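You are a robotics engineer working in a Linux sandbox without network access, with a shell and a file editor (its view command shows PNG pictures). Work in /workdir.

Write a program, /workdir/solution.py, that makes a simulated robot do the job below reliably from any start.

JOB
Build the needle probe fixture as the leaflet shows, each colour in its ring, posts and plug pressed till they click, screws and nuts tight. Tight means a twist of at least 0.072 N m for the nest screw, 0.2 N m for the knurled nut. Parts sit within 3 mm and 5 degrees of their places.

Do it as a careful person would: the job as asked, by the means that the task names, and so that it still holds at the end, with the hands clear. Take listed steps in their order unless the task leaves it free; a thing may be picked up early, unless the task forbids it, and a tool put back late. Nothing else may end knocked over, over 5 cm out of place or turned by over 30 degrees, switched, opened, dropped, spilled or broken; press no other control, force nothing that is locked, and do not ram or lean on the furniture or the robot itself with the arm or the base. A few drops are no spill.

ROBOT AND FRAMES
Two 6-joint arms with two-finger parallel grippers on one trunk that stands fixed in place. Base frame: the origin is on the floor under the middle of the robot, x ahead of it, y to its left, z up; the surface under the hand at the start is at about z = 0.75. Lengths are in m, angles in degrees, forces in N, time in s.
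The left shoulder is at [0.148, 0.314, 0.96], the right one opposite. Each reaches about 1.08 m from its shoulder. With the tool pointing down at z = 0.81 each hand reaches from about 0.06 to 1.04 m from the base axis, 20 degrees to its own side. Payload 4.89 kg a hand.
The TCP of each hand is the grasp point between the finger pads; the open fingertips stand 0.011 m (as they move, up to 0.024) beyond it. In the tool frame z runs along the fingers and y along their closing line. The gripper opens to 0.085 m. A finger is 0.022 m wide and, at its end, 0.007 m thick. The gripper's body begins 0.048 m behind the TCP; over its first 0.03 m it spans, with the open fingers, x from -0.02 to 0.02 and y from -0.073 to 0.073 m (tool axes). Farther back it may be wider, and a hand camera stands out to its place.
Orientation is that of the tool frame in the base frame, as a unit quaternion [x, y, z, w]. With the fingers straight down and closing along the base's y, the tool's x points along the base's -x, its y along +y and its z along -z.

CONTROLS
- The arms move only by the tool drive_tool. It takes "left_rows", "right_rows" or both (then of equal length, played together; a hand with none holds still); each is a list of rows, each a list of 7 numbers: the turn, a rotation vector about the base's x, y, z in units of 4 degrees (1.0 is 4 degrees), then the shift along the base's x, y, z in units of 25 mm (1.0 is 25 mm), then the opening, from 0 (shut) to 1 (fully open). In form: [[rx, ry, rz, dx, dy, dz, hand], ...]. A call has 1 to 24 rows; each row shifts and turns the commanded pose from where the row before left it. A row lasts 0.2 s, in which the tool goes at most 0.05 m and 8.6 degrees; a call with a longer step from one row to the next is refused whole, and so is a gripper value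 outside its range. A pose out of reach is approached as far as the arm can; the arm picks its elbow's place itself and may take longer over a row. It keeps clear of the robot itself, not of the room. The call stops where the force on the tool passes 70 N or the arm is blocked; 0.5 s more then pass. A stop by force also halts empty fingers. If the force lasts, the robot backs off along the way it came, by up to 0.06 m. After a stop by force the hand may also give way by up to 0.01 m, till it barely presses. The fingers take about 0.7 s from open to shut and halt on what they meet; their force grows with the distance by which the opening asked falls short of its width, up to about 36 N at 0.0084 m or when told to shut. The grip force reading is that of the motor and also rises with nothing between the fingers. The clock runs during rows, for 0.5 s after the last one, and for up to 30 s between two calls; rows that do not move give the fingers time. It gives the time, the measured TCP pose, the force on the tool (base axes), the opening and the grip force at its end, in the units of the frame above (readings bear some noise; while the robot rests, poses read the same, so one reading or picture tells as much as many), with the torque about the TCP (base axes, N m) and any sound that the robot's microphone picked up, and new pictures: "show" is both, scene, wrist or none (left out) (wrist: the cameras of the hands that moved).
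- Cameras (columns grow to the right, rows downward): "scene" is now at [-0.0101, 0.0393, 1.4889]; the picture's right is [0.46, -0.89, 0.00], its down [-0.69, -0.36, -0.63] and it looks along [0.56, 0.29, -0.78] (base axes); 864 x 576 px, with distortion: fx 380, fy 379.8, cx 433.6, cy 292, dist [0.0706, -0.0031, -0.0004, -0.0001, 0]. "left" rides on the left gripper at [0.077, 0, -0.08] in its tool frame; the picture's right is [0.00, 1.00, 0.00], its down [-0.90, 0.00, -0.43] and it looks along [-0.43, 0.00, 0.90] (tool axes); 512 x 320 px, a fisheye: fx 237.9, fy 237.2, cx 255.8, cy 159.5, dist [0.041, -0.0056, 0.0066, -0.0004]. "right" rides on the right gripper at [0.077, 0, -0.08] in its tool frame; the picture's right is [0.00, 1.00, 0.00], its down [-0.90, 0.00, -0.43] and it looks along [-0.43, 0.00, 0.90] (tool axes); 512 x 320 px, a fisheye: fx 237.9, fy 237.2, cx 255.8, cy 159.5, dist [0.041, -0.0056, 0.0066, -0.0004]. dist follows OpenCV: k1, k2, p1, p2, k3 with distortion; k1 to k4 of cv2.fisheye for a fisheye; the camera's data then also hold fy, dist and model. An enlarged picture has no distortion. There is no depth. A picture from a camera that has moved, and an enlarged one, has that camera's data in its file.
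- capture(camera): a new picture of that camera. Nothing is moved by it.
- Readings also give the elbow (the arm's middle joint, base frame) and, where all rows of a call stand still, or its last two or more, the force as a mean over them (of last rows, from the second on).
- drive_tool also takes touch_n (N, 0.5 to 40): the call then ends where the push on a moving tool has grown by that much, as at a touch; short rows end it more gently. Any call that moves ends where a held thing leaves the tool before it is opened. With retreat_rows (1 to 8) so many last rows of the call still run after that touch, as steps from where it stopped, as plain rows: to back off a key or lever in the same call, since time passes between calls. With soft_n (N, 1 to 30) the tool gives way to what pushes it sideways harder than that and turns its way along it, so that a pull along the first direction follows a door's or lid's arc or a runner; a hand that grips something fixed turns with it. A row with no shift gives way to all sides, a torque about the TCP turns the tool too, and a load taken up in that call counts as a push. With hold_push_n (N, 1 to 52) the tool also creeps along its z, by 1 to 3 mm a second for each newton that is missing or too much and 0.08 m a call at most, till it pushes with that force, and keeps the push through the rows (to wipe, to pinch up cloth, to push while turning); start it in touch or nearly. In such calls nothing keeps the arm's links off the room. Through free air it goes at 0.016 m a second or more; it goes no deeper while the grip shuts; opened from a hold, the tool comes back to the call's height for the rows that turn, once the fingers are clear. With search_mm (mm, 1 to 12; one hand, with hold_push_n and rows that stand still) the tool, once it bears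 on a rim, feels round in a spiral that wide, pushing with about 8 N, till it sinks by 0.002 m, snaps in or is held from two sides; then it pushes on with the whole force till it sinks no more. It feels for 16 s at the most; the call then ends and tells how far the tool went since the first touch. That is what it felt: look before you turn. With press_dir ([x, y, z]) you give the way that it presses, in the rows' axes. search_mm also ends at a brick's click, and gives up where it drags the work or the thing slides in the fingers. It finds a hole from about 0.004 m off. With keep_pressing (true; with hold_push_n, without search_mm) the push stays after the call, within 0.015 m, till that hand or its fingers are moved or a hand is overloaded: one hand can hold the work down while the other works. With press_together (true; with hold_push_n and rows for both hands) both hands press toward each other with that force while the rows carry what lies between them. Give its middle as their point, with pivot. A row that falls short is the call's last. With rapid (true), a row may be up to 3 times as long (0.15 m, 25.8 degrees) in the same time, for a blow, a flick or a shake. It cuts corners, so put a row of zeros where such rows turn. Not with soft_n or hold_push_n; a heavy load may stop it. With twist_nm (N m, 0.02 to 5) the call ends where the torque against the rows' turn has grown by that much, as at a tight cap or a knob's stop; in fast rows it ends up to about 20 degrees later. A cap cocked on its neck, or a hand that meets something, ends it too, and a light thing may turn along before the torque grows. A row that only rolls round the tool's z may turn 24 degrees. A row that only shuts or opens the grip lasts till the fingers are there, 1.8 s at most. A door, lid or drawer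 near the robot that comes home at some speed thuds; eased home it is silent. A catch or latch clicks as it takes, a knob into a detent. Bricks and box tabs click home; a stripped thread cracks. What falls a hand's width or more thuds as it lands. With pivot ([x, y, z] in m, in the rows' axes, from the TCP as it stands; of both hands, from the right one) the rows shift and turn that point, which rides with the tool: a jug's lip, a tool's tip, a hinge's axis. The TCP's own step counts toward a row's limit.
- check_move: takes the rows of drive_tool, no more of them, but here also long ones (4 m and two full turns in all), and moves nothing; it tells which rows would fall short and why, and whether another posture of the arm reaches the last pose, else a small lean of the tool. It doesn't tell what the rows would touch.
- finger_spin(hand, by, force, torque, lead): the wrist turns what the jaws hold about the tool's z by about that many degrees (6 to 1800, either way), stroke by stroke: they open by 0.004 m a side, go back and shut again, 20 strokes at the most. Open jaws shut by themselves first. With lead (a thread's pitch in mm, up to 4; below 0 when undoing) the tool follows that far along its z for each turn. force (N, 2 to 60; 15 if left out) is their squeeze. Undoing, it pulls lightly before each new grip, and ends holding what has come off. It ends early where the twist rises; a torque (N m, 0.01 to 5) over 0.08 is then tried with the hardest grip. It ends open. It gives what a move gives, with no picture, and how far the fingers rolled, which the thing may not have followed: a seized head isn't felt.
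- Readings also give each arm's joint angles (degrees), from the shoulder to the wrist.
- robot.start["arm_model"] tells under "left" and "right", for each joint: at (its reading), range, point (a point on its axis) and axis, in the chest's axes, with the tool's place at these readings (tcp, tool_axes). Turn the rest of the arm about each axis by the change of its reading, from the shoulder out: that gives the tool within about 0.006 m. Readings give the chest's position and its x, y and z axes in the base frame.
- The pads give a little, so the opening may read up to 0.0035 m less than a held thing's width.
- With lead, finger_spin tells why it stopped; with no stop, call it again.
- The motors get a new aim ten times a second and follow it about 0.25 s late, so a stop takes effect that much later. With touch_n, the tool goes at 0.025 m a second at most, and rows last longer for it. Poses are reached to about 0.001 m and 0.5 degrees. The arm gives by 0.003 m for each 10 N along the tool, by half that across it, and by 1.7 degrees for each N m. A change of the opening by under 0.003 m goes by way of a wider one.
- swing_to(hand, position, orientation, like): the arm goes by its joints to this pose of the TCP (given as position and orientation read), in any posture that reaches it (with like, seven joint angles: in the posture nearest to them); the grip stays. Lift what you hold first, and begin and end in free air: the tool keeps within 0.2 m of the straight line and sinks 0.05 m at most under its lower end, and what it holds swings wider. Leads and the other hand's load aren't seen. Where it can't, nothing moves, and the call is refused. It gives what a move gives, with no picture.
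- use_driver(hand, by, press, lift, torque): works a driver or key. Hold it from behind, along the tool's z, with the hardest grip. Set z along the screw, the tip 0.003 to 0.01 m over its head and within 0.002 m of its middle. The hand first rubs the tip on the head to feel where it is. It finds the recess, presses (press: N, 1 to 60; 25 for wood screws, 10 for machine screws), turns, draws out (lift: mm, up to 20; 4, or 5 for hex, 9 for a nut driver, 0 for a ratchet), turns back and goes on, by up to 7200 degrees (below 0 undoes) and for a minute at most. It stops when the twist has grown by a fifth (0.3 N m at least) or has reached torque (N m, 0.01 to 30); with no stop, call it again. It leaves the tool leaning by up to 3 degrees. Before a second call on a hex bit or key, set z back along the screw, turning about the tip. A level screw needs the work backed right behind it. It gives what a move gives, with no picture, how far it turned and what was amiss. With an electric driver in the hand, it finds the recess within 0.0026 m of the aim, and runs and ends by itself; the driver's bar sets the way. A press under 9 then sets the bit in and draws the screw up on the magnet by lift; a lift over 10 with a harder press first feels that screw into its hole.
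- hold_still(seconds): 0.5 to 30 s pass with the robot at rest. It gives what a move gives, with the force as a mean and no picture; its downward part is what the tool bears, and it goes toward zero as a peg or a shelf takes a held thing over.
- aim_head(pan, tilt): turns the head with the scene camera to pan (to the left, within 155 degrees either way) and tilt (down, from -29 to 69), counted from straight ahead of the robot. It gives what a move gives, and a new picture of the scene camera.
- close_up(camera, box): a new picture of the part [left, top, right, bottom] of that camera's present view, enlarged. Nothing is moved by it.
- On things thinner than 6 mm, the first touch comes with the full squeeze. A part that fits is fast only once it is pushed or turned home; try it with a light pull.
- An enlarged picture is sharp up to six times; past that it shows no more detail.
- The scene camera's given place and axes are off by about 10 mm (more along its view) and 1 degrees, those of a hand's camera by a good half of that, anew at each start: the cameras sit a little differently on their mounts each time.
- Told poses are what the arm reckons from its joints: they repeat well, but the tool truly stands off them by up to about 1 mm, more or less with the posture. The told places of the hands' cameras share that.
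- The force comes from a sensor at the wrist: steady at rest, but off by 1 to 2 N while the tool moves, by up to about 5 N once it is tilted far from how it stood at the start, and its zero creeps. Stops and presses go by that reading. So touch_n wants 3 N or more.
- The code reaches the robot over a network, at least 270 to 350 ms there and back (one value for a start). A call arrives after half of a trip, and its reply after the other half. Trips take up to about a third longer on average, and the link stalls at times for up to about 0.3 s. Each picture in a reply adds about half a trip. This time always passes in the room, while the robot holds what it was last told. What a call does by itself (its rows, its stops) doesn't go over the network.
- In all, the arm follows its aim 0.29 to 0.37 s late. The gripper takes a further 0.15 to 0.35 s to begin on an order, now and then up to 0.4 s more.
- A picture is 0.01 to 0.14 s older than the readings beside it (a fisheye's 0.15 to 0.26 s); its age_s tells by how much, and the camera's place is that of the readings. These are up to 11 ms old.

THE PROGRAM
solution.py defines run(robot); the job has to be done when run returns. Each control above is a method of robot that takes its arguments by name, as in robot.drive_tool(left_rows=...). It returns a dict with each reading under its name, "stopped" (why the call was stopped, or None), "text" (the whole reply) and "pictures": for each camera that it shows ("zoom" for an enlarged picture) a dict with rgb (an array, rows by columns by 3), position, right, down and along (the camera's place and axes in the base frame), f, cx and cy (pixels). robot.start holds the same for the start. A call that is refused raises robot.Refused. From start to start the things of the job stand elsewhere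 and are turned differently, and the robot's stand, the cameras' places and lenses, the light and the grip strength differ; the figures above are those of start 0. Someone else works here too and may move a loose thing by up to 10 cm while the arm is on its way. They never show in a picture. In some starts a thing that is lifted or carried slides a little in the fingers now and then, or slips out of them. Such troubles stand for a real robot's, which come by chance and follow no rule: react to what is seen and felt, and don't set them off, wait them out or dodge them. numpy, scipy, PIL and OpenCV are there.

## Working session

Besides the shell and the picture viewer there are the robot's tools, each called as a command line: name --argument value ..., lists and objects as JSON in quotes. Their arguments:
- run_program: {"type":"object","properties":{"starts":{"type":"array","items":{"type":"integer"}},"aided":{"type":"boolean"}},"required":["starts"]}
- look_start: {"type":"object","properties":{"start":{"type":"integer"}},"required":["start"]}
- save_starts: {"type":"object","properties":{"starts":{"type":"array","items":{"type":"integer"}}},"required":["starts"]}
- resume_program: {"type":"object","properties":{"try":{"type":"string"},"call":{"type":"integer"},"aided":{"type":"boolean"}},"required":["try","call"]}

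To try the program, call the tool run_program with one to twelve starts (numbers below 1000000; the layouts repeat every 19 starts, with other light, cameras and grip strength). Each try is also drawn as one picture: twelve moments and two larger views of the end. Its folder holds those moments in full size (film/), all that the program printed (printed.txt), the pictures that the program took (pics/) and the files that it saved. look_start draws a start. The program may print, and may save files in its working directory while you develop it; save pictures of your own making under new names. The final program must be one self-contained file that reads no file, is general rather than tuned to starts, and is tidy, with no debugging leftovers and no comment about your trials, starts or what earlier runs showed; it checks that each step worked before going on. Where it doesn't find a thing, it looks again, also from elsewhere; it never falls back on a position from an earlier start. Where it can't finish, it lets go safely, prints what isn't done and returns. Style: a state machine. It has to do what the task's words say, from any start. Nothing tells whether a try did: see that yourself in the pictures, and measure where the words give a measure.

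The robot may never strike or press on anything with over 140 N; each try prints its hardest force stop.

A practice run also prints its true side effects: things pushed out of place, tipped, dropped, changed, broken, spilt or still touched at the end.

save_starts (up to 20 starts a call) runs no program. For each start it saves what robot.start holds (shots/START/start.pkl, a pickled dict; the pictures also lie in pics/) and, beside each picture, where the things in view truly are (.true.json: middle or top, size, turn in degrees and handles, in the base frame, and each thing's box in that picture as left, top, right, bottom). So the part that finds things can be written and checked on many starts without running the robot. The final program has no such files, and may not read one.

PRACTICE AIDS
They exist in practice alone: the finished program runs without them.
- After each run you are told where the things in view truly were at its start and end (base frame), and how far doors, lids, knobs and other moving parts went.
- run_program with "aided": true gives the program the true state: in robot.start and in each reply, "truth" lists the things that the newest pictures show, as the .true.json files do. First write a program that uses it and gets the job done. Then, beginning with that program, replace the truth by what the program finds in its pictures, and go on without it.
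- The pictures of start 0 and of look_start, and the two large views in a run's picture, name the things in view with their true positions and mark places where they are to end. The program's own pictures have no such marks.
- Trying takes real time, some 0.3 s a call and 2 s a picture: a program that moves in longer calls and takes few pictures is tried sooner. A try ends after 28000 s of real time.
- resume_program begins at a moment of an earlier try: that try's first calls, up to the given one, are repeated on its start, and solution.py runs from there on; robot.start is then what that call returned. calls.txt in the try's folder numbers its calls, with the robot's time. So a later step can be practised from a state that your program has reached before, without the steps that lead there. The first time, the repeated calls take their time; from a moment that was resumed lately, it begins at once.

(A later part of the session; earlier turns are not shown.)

View /tmp/a.png

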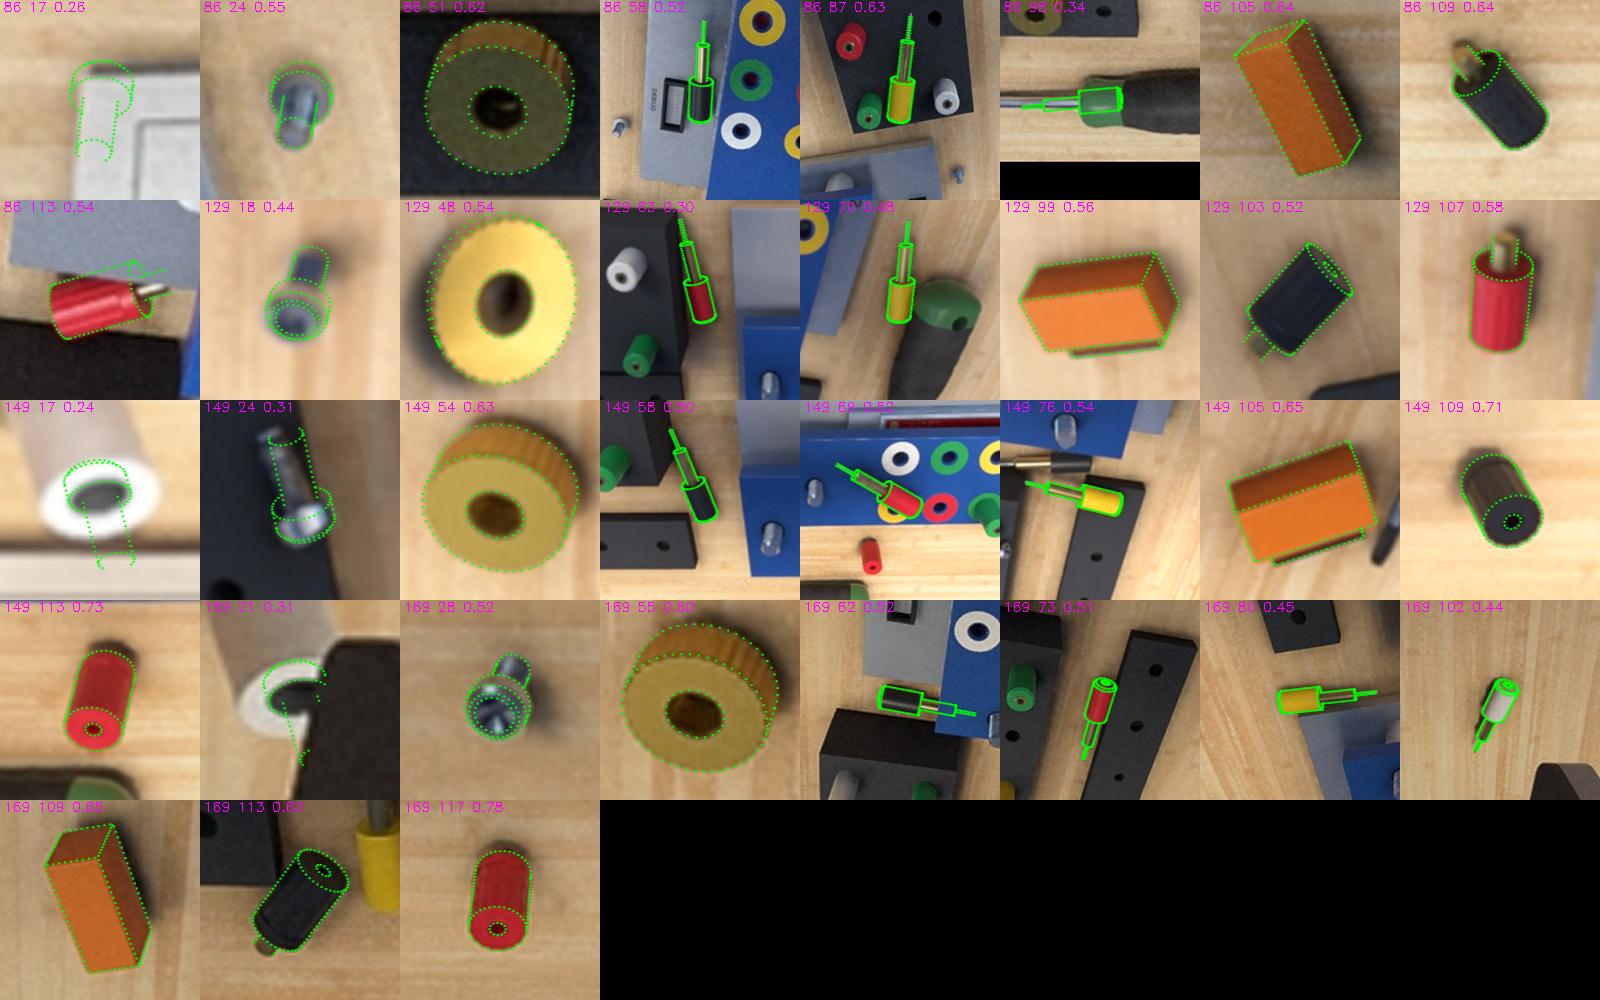

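```bash
cd /workdir; ls; wc -l src/*.py; cat src/a_geom.py src/b_shape.py src/c_parts.py
```

```text
dev
pics
runs
shots
solution.py
src
start0
   97 src/a_geom.py
  137 src/b_shape.py
  229 src/c_parts.py
  365 src/d_vision.py
  183 src/e_arm.py
  276 src/f_bench.py
  495 src/g_machine.py
 1782 total
"""Builds the needle probe fixture of the leaflet with the left arm.

Lengths are in mm and angles in degrees; a pose is a 4 x 4 matrix in the base
frame. A part's own frame has its origin under its middle, z up and x along it.
"""
from collections import defaultdict, namedtuple
from enum import Enum, auto
from functools import lru_cache
from itertools import product

import cv2
import numpy as np
from scipy.optimize import least_squares
from scipy.spatial.transform import Rotation

TABLE = 750.0
UP = np.array([0.0, 0.0, 1.0])
FINGERS_DOWN = np.diag([-1.0, 1.0, -1.0])


# ---------------------------------------------------------------- geometry

def unit(v):
    v = np.asarray(v, float)
    return v / np.maximum(np.linalg.norm(v, axis=-1, keepdims=True), 1e-9)


def turn(rotvec):
    return Rotation.from_rotvec(np.array(rotvec, float), degrees=True).as_matrix()


def rotvec_of(matrix):
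    return Rotation.from_matrix(matrix).as_rotvec(degrees=True)


def pose(place=(0, 0, 0), axes=None, yaw=0.0):
    result = np.eye(4)
    result[:3, :3] = turn(UP * yaw) if axes is None else axes
    result[:3, 3] = place
    return result


def inverse(frame):
    return pose(-frame[:3, :3].T @ frame[:3, 3], frame[:3, :3].T)


def apply(frame, points):
    return np.asarray(points, float) @ frame[:3, :3].T + frame[:3, 3]


def shifted(frame, by):
    return pose(frame[:3, 3] + by, frame[:3, :3])


def turned(frame, rotvec, about):
    """The frame after a turn (base axes) about a point."""
    matrix = turn(rotvec)
    return pose(about - matrix @ about, matrix) @ frame


def swing(a, b):
    """The shortest turn from direction a to direction b."""
    axis = np.cross(a, b)
    angle = np.degrees(np.arctan2(np.linalg.norm(axis), np.dot(a, b)))
    return unit(axis) * angle


def angle_between(a, b):
    return float(np.degrees(np.arctan2(np.linalg.norm(np.cross(a, b)), np.dot(a, b))))


def yaw_of(frame):
    return float(np.degrees(np.arctan2(frame[1, 0], frame[0, 0])))


def tilt_of(frame):
    return angle_between(frame[:3, 2], UP)


def wrap(angle):
    return (angle + 180.0) % 360.0 - 180.0


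def level_gap(a, b):
    return float(np.hypot(a[0] - b[0], a[1] - b[1]))


def compass(count):
    """Level directions, evenly spread."""
    a = np.arange(count) * 2 * np.pi / count
    return np.c_[np.cos(a), np.sin(a), 0 * a]


def corners_of(low, high):
    return np.array(list(product(*zip(low, high))), float)


# ---------------------------------------------------------------- shapes

class Shape:
    """A thing made of boxes and upright cylinders, with the edges and colours that it shows."""

    def __init__(self, step):
        self.step = step
        self.boxes, self.cylinders, self.walls = [], [], []
        self.points, self.tangents = np.zeros((0, 3)), np.zeros((0, 3))
        self.spots, self.colours = np.zeros((0, 3)), []

    def _add(self, points, tangents):
        self.points = np.vstack([self.points, points])
        self.tangents = np.vstack([self.tangents, np.broadcast_to(tangents, points.shape)])
        return self

    def line(self, a, b):
        a, b = np.array(a, float), np.array(b, float)
        count = max(1, round(np.linalg.norm(b - a) / self.step))
        return self._add(a + np.outer((np.arange(count) + 0.5) / count, b - a), unit(b - a))

    def rectangle(self, x, y, length, width, z):
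        corners = [(x + i * length / 2, y + j * width / 2, z)
                   for i, j in ((1, 1), (-1, 1), (-1, -1), (1, -1))]
        for k in range(4):
            self.line(corners[k - 1], corners[k])
        return self

    def circle(self, x, y, radius, z):
        out = compass(max(12, round(2 * np.pi * radius / self.step)))
        return self._add((x, y, z) + radius * out, np.cross(UP, out))

    def box(self, x, y, length, width, low, high, edges="top"):
        self.boxes.append((np.array([x - length / 2, y - width / 2, low]),
                           np.array([x + length / 2, y + width / 2, high])))
        if "top" in edges:
            self.rectangle(x, y, length, width, high)
        if "foot" in edges:
            self.rectangle(x, y, length, width, low)
        if "side" in edges:
            for i in (-length / 2, length / 2):
                for j in (-width / 2, width / 2):
                    self.line((x + i, y + j, low), (x + i, y + j, high))
        return self

    def cylinder(self, x, y, radius, low, high, edges="top side"):
        self.cylinders.append((x, y, radius, low, high))
        if "top" in edges:
            self.circle(x, y, radius, high)
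        if "foot" in edges:
            self.circle(x, y, radius, low)
        if "side" in edges:
            count = max(1, round((high - low) / self.step))
            self.walls += [(x, y, low + (high - low) * (k + 0.5) / count, radius, side)
                           for k in range(count) for side in (-1, 1)]
        return self

    def paint(self, colour, spots):
        self.spots = np.vstack([self.spots, spots])
        self.colours += [colour] * len(spots)
        return self

    def paint_ring(self, colour, x, y, radius, z, count=6):
        return self.paint(colour, (x, y, z) + radius * compass(count))

    def carry(self, other, offset):
        """Adds the solids of another shape."""
        dx, dy, dz = offset
        self.boxes += [(low + offset, high + offset) for low, high in other.boxes]
        self.cylinders += [(x + dx, y + dy, radius, low + dz, high + dz) for x, y, radius, low, high in other.cylinders]
        return self

    def bounds(self):
        corners = [corner for box in self.boxes for corner in box]
        for x, y, radius, low, high in self.cylinders:
            corners += [(x - radius, y - radius, low), (x + radius, y + radius, high)]
        return np.min(corners, axis=0), np.max(corners, axis=0)

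    def surface(self):
        """Points spread over all of the solids' faces."""
        def spread(low, high):
            return np.linspace(low, high, int((high - low) / 4) + 2)

        points = []
        for low, high in self.boxes:
            grid = np.stack(np.meshgrid(*map(spread, low, high)), -1).reshape(-1, 3)
            points.append(grid[((grid == low) | (grid == high)).any(1)])
        for x, y, radius, low, high in self.cylinders:
            points += [(x, y, z) + radius * compass(16) for z in spread(low, high)]
            points += [(x, y, z) + radius / 2 * compass(6) for z in (low, high)]
        return np.vstack(points)

    def distance(self, points):
        """How far each point is from the solids; below zero inside them."""
        beyond = [np.maximum(low - points, points - high) for low, high in self.boxes]
        for x, y, radius, low, high in self.cylinders:
            beyond.append(np.c_[np.linalg.norm(points[:, :2] - (x, y), axis=1) - radius,
                                np.maximum(low - points[:, 2], points[:, 2] - high)])
        return np.min([np.linalg.norm(np.maximum(gaps, 0), axis=1) + np.minimum(gaps.max(1), 0)
                       for gaps in beyond], axis=0)

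    def hides(self, points, eye, grow=-0.1):
        """Which points lie behind the solids as seen from the eye (all in the shape's frame)."""
        ray = unit(eye - points)
        ray = np.where(np.abs(ray) < 1e-9, 1e-9, ray)
        hidden = np.zeros(len(points), bool)
        for low, high in self.boxes:
            a, b = (low - grow - points) / ray, (high + grow - points) / ray
            enter, leave = np.minimum(a, b).max(1), np.maximum(a, b).min(1)
            hidden |= leave > np.maximum(enter, 0)
        for x, y, radius, low, high in self.cylinders:
            off = points[:, :2] - (x, y)
            square = (ray[:, :2] ** 2).sum(1)
            middle = -(off * ray[:, :2]).sum(1) / square
            room = middle ** 2 - ((off ** 2).sum(1) - (radius + grow) ** 2) / square
            half = np.sqrt(np.maximum(room, 0))
            a, b = (low - grow - points[:, 2]) / ray[:, 2], (high + grow - points[:, 2]) / ray[:, 2]
            enter = np.maximum(middle - half, np.minimum(a, b))
            leave = np.minimum(middle + half, np.maximum(a, b))
            hidden |= leave > np.maximum(enter, 0)
        return hidden

    def outline(self, eye):
        """Points and tangents of the edges and silhouettes that the eye sees."""
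        points, tangents = self.points, self.tangents
        if self.walls:
            walls = np.array(self.walls)
            toward = eye[:2] - walls[:, :2]
            spread = np.arccos(np.minimum(walls[:, 3] / np.linalg.norm(toward, axis=1), 1))
            a = np.arctan2(toward[:, 1], toward[:, 0]) + walls[:, 4] * spread
            rim = (walls[:, :3] + walls[:, 3:4] * np.c_[np.cos(a), np.sin(a), 0 * a])[spread > 1.2]
            points = np.vstack([points, rim])
            tangents = np.vstack([tangents, np.tile(UP, (len(rim), 1))])
        seen = ~self.hides(points, eye)
        return points[seen], tangents[seen]


# ---------------------------------------------------------------- the gripper

PAD_HALF = 11.0
UPENDED = (126, 135, -135, -144)
Grip = namedtuple("Grip", "tool width cost")


def fingertip(opening):
    """How far the fingertips stand beyond the TCP."""
    return np.sqrt(57.15 ** 2 - (opening / 2 - 5.8) ** 2) - 32.85


def finger_shape(opening):
    tip, half = fingertip(opening), opening / 2
    shape = Shape(4)
    for side in (-1, 1):
        shape.box(0, side * (half + 3.75), 2 * PAD_HALF, 7.5, tip - 38, tip, "")
        shape.box(0, side * (half + 13), 17, 12, tip - 40, tip - 9, "")
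        shape.box(0, side * (half + 18), 39, 34, tip - 62, tip - 37, "")
    return shape.box(0, 0, 40, 146, -75, -52, "")


def hand_shape(opening):
    """The fingers with the gripper's body and its camera."""
    shape = finger_shape(opening).box(0, 0, 40, 146, -75, -42, "")
    return shape.box(0, 0, 84, 100, -230, -68, "").box(68, 0, 56, 40, -115, -66, "")


def grip(width, height, yaw=0, x=0, pitch=0, along=0, depth=0, cost=0):
    """A grip in the part's frame.

    The part's point (x, 0, height) lies 'along' from the pads' middle line and 'depth'
    from their tips. With a pitch the hand leans to the side of its camera.
    """
    axes = turn(UP * yaw) @ turn((0, -pitch, 0)) @ FINGERS_DOWN
    place = np.array([x, 0, height]) - axes @ (along, 0, fingertip(width) - depth)
    return Grip(pose(place, axes), width, cost + abs(pitch) / 5 + abs(x) / 10)


def upright_grips(width, heights, yaws=(0,), places=(0,), pitches=(0, 12, -12, 24, -24, 36, -36)):
    """Grips from above whose lowest pad corner is at one of the heights, best at the first."""
    return [grip(width, height + PAD_HALF * abs(np.sin(np.radians(pitch))) / 2, yaw, x, pitch,
                 np.sign(pitch) * PAD_HALF / 2, cost=2 * heights.index(height))
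            for height, yaw, x, pitch in product(heights, yaws, places, pitches)]


def corner_grips(width, height, sunk, yaws=(0,), pitches=(36, 45, -45, -54, 90, -90)):
    """Slanted grips that can turn a part onto or off its side; at the height, a pad's corner is 'sunk' past its axis."""
    grips = []
    for yaw, pitch in product(yaws, pitches):
        sin, cos = np.sin(np.radians(pitch)), np.cos(np.radians(pitch))
        along = -np.sign(round(sin * cos, 3)) * (PAD_HALF - sunk * abs(cos))
        grips.append(grip(width, height, yaw, 0, pitch, along, sunk * abs(sin), cost=4))
    return grips


# ---------------------------------------------------------------- the kit

class Kind:
    """A sort of part: its shape, the turn after which it looks the same, and how to hold it.

    'rests' are the turns from upright in which it can come to rest after a fall. A flat kind has
    none, but may lie aslant on something else.
    """

    def __init__(self, name, shape, symmetry, grips=(), rests=(), grid=1.2, flat=False):
        self.name, self.shape, self.symmetry, self.grid, self.flat = name, shape, symmetry, grid, flat
        self.grips = sorted(grips, key=lambda option: option.cost)
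        self.rests = [turn(rest) for rest in rests]
        self.surface = shape.surface()
        self.corners = corners_of(*shape.bounds())
        self.anchor = shape.spots[np.array(shape.colours) == shape.colours[0]].mean(0)
        self.middle = np.r_[self.corners.mean(0)[:2], self.anchor[2]]
        self.radius = float(np.linalg.norm(self.surface - self.middle, axis=1).max())

    def centre(self, frame):
        return apply(frame, self.middle)

    def attitudes(self, axes, step=None):
        """Poses in which it rests this way up on the plane z = 0, with its main colour over the origin."""
        step = step or min(15.0, np.degrees(1.5 * self.grid / self.radius))
        height = -((self.surface - self.anchor) @ axes.T)[:, 2].min()
        span = self.symmetry if abs(axes[2, 2]) > 0.9 else 360
        return [pose(UP * height, yaw=yaw) @ pose(-axes @ self.anchor, axes)
                for yaw in (np.arange(0, span, step) if span != ROUND else [0])]

    def alike(self, frame):
        """The poses that can't be told from this one."""
        if self.symmetry == ROUND and 30 < tilt_of(frame) < 150:
            frame = frame @ pose(yaw=np.degrees(np.arctan2(frame[2, 1], frame[2, 0])))
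            return [frame, frame @ pose(yaw=180)]
        return [frame @ pose(yaw=yaw) for yaw in range(0, 360, self.symmetry)]


ROUND = 15
PLATE, STUD_TOP = 13.0, 71.0
STUDS, SCREW_HOLES, DOWELS = (-85, 85), (-56, 56), (-26, 26)
POST_RINGS = {"red": (-62, -52), "black": (-26, -52)}
SOCKET = (50, -52)
PROBE_RINGS = [("black", -39, 16), ("green", -13, 16), ("red", 13, 16), ("yellow", 39, 16),
               ("red", -39, -16), ("yellow", -13, -16), ("green", 13, -16), ("white", 39, -16)]
BLOCK_SLOTS = [pose((x, y, 6)) for x, y in product((-54, -18, 18, 54), (-21, 21))]
ON_SIDE, ON_HEAD, ON_FOOT = (0, 90, 0), (0, 180, 0), (0, 0, 0)


def make_base(steps=()):
    """The base, partly hidden by the parts of these steps."""
    shape = Shape(4).box(0, -7.5, 207.8, 124.8, 0, PLATE).box(*SOCKET, 29.2, 13.2, PLATE, PLATE + 6.2, "top foot")
    for stud, hole, dowel in zip(STUDS, SCREW_HOLES, DOWELS):
        shape.cylinder(stud, 0, 4, PLATE, STUD_TOP - 1, "side").circle(hole, 0, 3.1, PLATE)
        shape.cylinder(dowel, 0, 3, PLATE, PLATE + 6, "")
    for colour, (x, y) in POST_RINGS.items():
        shape.circle(x, y, 10.4, PLATE).circle(x, y, 4.6, PLATE).paint_ring(colour, x, y, 7.5, PLATE, 4)
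    shape.paint("pale", [(x, y, PLATE) for x, y in product((-95, 10, 95), (-60, 45))])
    for step in steps:
        shape.carry(step.kind.shape, step.place[:3, 3])
    return Kind("base", shape, 360, grid=4, flat=True)


def make_block():
    shape = Shape(4).box(0, 0, 140, 72, 0, 38, "top side foot")
    for slot in BLOCK_SLOTS:
        shape.circle(*slot[:2, 3], 6.25, slot[2, 3] + 53.2)
    shape.paint("black", [(x, y, 38) for x, y in product((-66, -36, 0, 36, 66), (-32, 0, 32))])
    return Kind("probe block", shape, 180, grid=4)


def make_rack():
    shape = Shape(4).box(0, 0, 139.7, 33.3, 0, 11.1, "top side foot")
    for x in (-54, -18, 18, 54):
        shape.circle(x, 0, 3.3, 11.1)
    shape.paint("black", [(x, y, 11.1) for x, y in product((-66, -36, 0, 36, 66), (-11, 11))])
    return Kind("rack", shape, 180, grid=4)


def make_nest():
    shape = Shape(3).box(0, 0, 130, 58, 0, 7.5, "side").rectangle(0, 0, 93.8, 58, 13)
    for side in (-1, 1):
        shape.box(side * 45.9, 0, 2, 58, 7, 13, "").box(0, side * 28, 93.8, 2, 7, 13, "")
        shape.line((side * 65, -29, 8), (side * 65, 29, 8))
        for y in (-29, 29):
            shape.line((side * 47, y, 8), (side * 65, y, 8))
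        shape.circle(side * SCREW_HOLES[1], 0, 2.9, 7.7).circle(side * DOWELS[1], 0, 3.2, 7.5)
    shape.paint("pale", [(x, y, 8) for x, y in product((-58, -35, 0, 35, 58), (-19, 19))])
    grips = upright_grips(58, (2, 5), places=(0, 16, -16, 32, -32), pitches=(0, 20, -20))
    return Kind("nest", shape, 180, grips, grid=4, flat=True)


def make_board():
    shape = Shape(2.5).box(0, 0, 86, 50, 0, 1.7).box(0, 0, 19.8, 14.9, 1.7, 15.5, "top side foot")
    shape.box(-37, 0, 10, 16, 1.7, 8.6, "top side foot")
    for _, x, y in PROBE_RINGS:
        shape.circle(x, y, 2.7, 1.7)
    shape.paint("red", [(x, y, 1.7) for x, y in product((-31, -21, 21, 31), (-15, 15))])
    shape.paint_ring("black", 0, 0, 4, 15.5, 3).paint_ring("pale", -37, 0, 2.5, 8.6, 3)
    grips = upright_grips(15, (4.5,), (0, 180)) + upright_grips(20, (4.5,), (90, 270))
    return Kind("board", shape, 360, grips, grid=3, flat=True)


def make_bridge():
    shape = Shape(4).box(0, 0, 195.7, 55.9, 0, 12, "top side")
    shape.paint("blue", [(x, y, 12) for x, y in product((-88, -62, 62, 88), (-18, 18))])
    for x in STUDS:
        shape.circle(x, 0, 5.3, 12)
    for colour, x, y in PROBE_RINGS:
        shape.circle(x, y, 9.9, 12).circle(x, y, 4.3, 12).paint_ring(colour, x, y, 7.1, 12, 2)
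    grips = upright_grips(56, (2, 4, 6), (0, 180), (0, 20, -20, 40, -40), (0, 20, -20))
    return Kind("bridge", shape, 360, grips, grid=4, flat=True)


def make_screw():
    shape = Shape(0.8).cylinder(0, 0, 4.46, 11.8, 15.05, "top side foot").cylinder(0, 0, 3.64, 15, 16, "top")
    shape.circle(0, 0, 2.86, 16).cylinder(0, 0, 2.52, 1.2, 11.8, "side foot").cylinder(0, 0, 2, 0, 2, "")
    shape.paint_ring("steel", 0, 0, 2, 15.5).paint("steel", [(0, 0, z) for z in (2, 4, 6, 8)])
    grips = [grip(8.8, 11.5, pitch=15, along=6.5), *(grip(8.8, 12, pitch=pitch, along=8) for pitch in (25, 35))]
    grips += corner_grips(8.8, 13.8, 2.9, pitches=(28, 33, 81, -99))
    return Kind("screw", shape, ROUND, grips, [(0, 81, 0), ON_HEAD, ON_FOOT], grid=0.9)


def make_sleeve():
    shape = Shape(1.5).cylinder(0, 0, 9, 0.4, 29.7, "top side foot").circle(0, 0, 4.55, 29.7).circle(0, 0, 4.55, 0.4)
    shape.paint_ring("white", 0, 0, 7, 30).paint_ring("white", 0, 0, 6, 15).paint_ring("white", 0, 0, 6, 3)
    return Kind("sleeve", shape, ROUND, upright_grips(18, (15, 21)) + corner_grips(18, 21, 7.5), [ON_SIDE, ON_FOOT])


def make_nut():
    shape = Shape(1.5).cylinder(0, 0, 12.55, 4.15, 13.8, "top side foot").circle(0, 0, 5.05, 13.8)
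    shape.cylinder(0, 0, 8, 0, 4.15, "side foot").circle(0, 0, 8, 4).circle(0, 0, 5.05, 0)
    shape.paint_ring("brass", 0, 0, 9.5, 13).paint_ring("brass", 0, 0, 10.5, 6)
    grips = upright_grips(24, (3.5, 7)) + corner_grips(24, 11, 9) + corner_grips(24, 19.2, 11, pitches=(-54,))
    grips += corner_grips(24, -5.3, 11, pitches=(126,)) + corner_grips(24, -3.1, 11, pitches=(135,))
    grips.append(grip(24, 12, pitch=180, cost=8))
    return Kind("nut", shape, ROUND, grips, [ON_SIDE, ON_HEAD, ON_FOOT])


def make_post(colour):
    shape = Shape(1.2).cylinder(0, 0, 7.1, 7.9, 29.9, "top side foot").circle(0, 0, 1.95, 29.9)
    shape.cylinder(0, 0, 2.9, 0, 8, "side")
    shape.paint_ring(colour, 0, 0, 5.5, 28).paint_ring(colour, 0, 0, 5.5, 10)
    grips = upright_grips(14.4, (14, 22)) + corner_grips(14.4, 22, 5.7)
    grips += corner_grips(14.4, 10.5, 5.7, pitches=UPENDED)
    return Kind(colour + " post", shape, ROUND, grips, [ON_SIDE, ON_HEAD, ON_FOOT])


def make_plug():
    shape = Shape(1.5).box(0, 0, 31.6, 13.4, 5.8, 23.1, "top side foot").box(0, 0, 23.5, 7.2, 0, 5.8, "side foot")
    shape.paint("orange", corners_of((-13, -4.5, 8), (13, 4.5, 22)))
    grips = upright_grips(32, (10,), (90,)) + upright_grips(14, (10,))
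    grips += corner_grips(32, 17, 5.2, (90,)) + corner_grips(14, 17, 8) + corner_grips(32, 6, 5.2, (90,), UPENDED)
    return Kind("plug", shape, 180, grips, [(90, 0, 0), ON_SIDE, ON_HEAD, ON_FOOT])


def make_probe(colour):
    shape = Shape(1.2).cylinder(0, 0, 6.25, 31.4, 52.3, "top side foot").cylinder(0, 0, 5.3, 52, 53.5, "top")
    shape.cylinder(0, 0, 2.45, 53, 54.1, "top").circle(0, 0, 1.45, 54.1)
    shape.cylinder(0, 0, 3, 12, 31.4, "side foot").cylinder(0, 0, 0.65, 0, 12, "side")
    shape.paint_ring(colour, 0, 0, 4.8, 50).paint_ring(colour, 0, 0, 4.8, 35)
    grips = upright_grips(12.5, (41, 46), pitches=(0, 12, 24))
    grips += corner_grips(12.5, 47, 4.7, pitches=(32, 38, 45, -45, -54, 90, -90))
    return Kind(colour + " probe", shape, ROUND, grips, [ON_SIDE], grid=1.8)


BASE, BLOCK, RACK = make_base(), make_block(), make_rack()
NEST, BOARD, BRIDGE = make_nest(), make_board(), make_bridge()
SCREW, SLEEVE, NUT, PLUG = make_screw(), make_sleeve(), make_nut(), make_plug()
POSTS = {colour: make_post(colour) for colour in POST_RINGS}
PROBES = {colour: make_probe(colour) for colour, _, _ in PROBE_RINGS}
```

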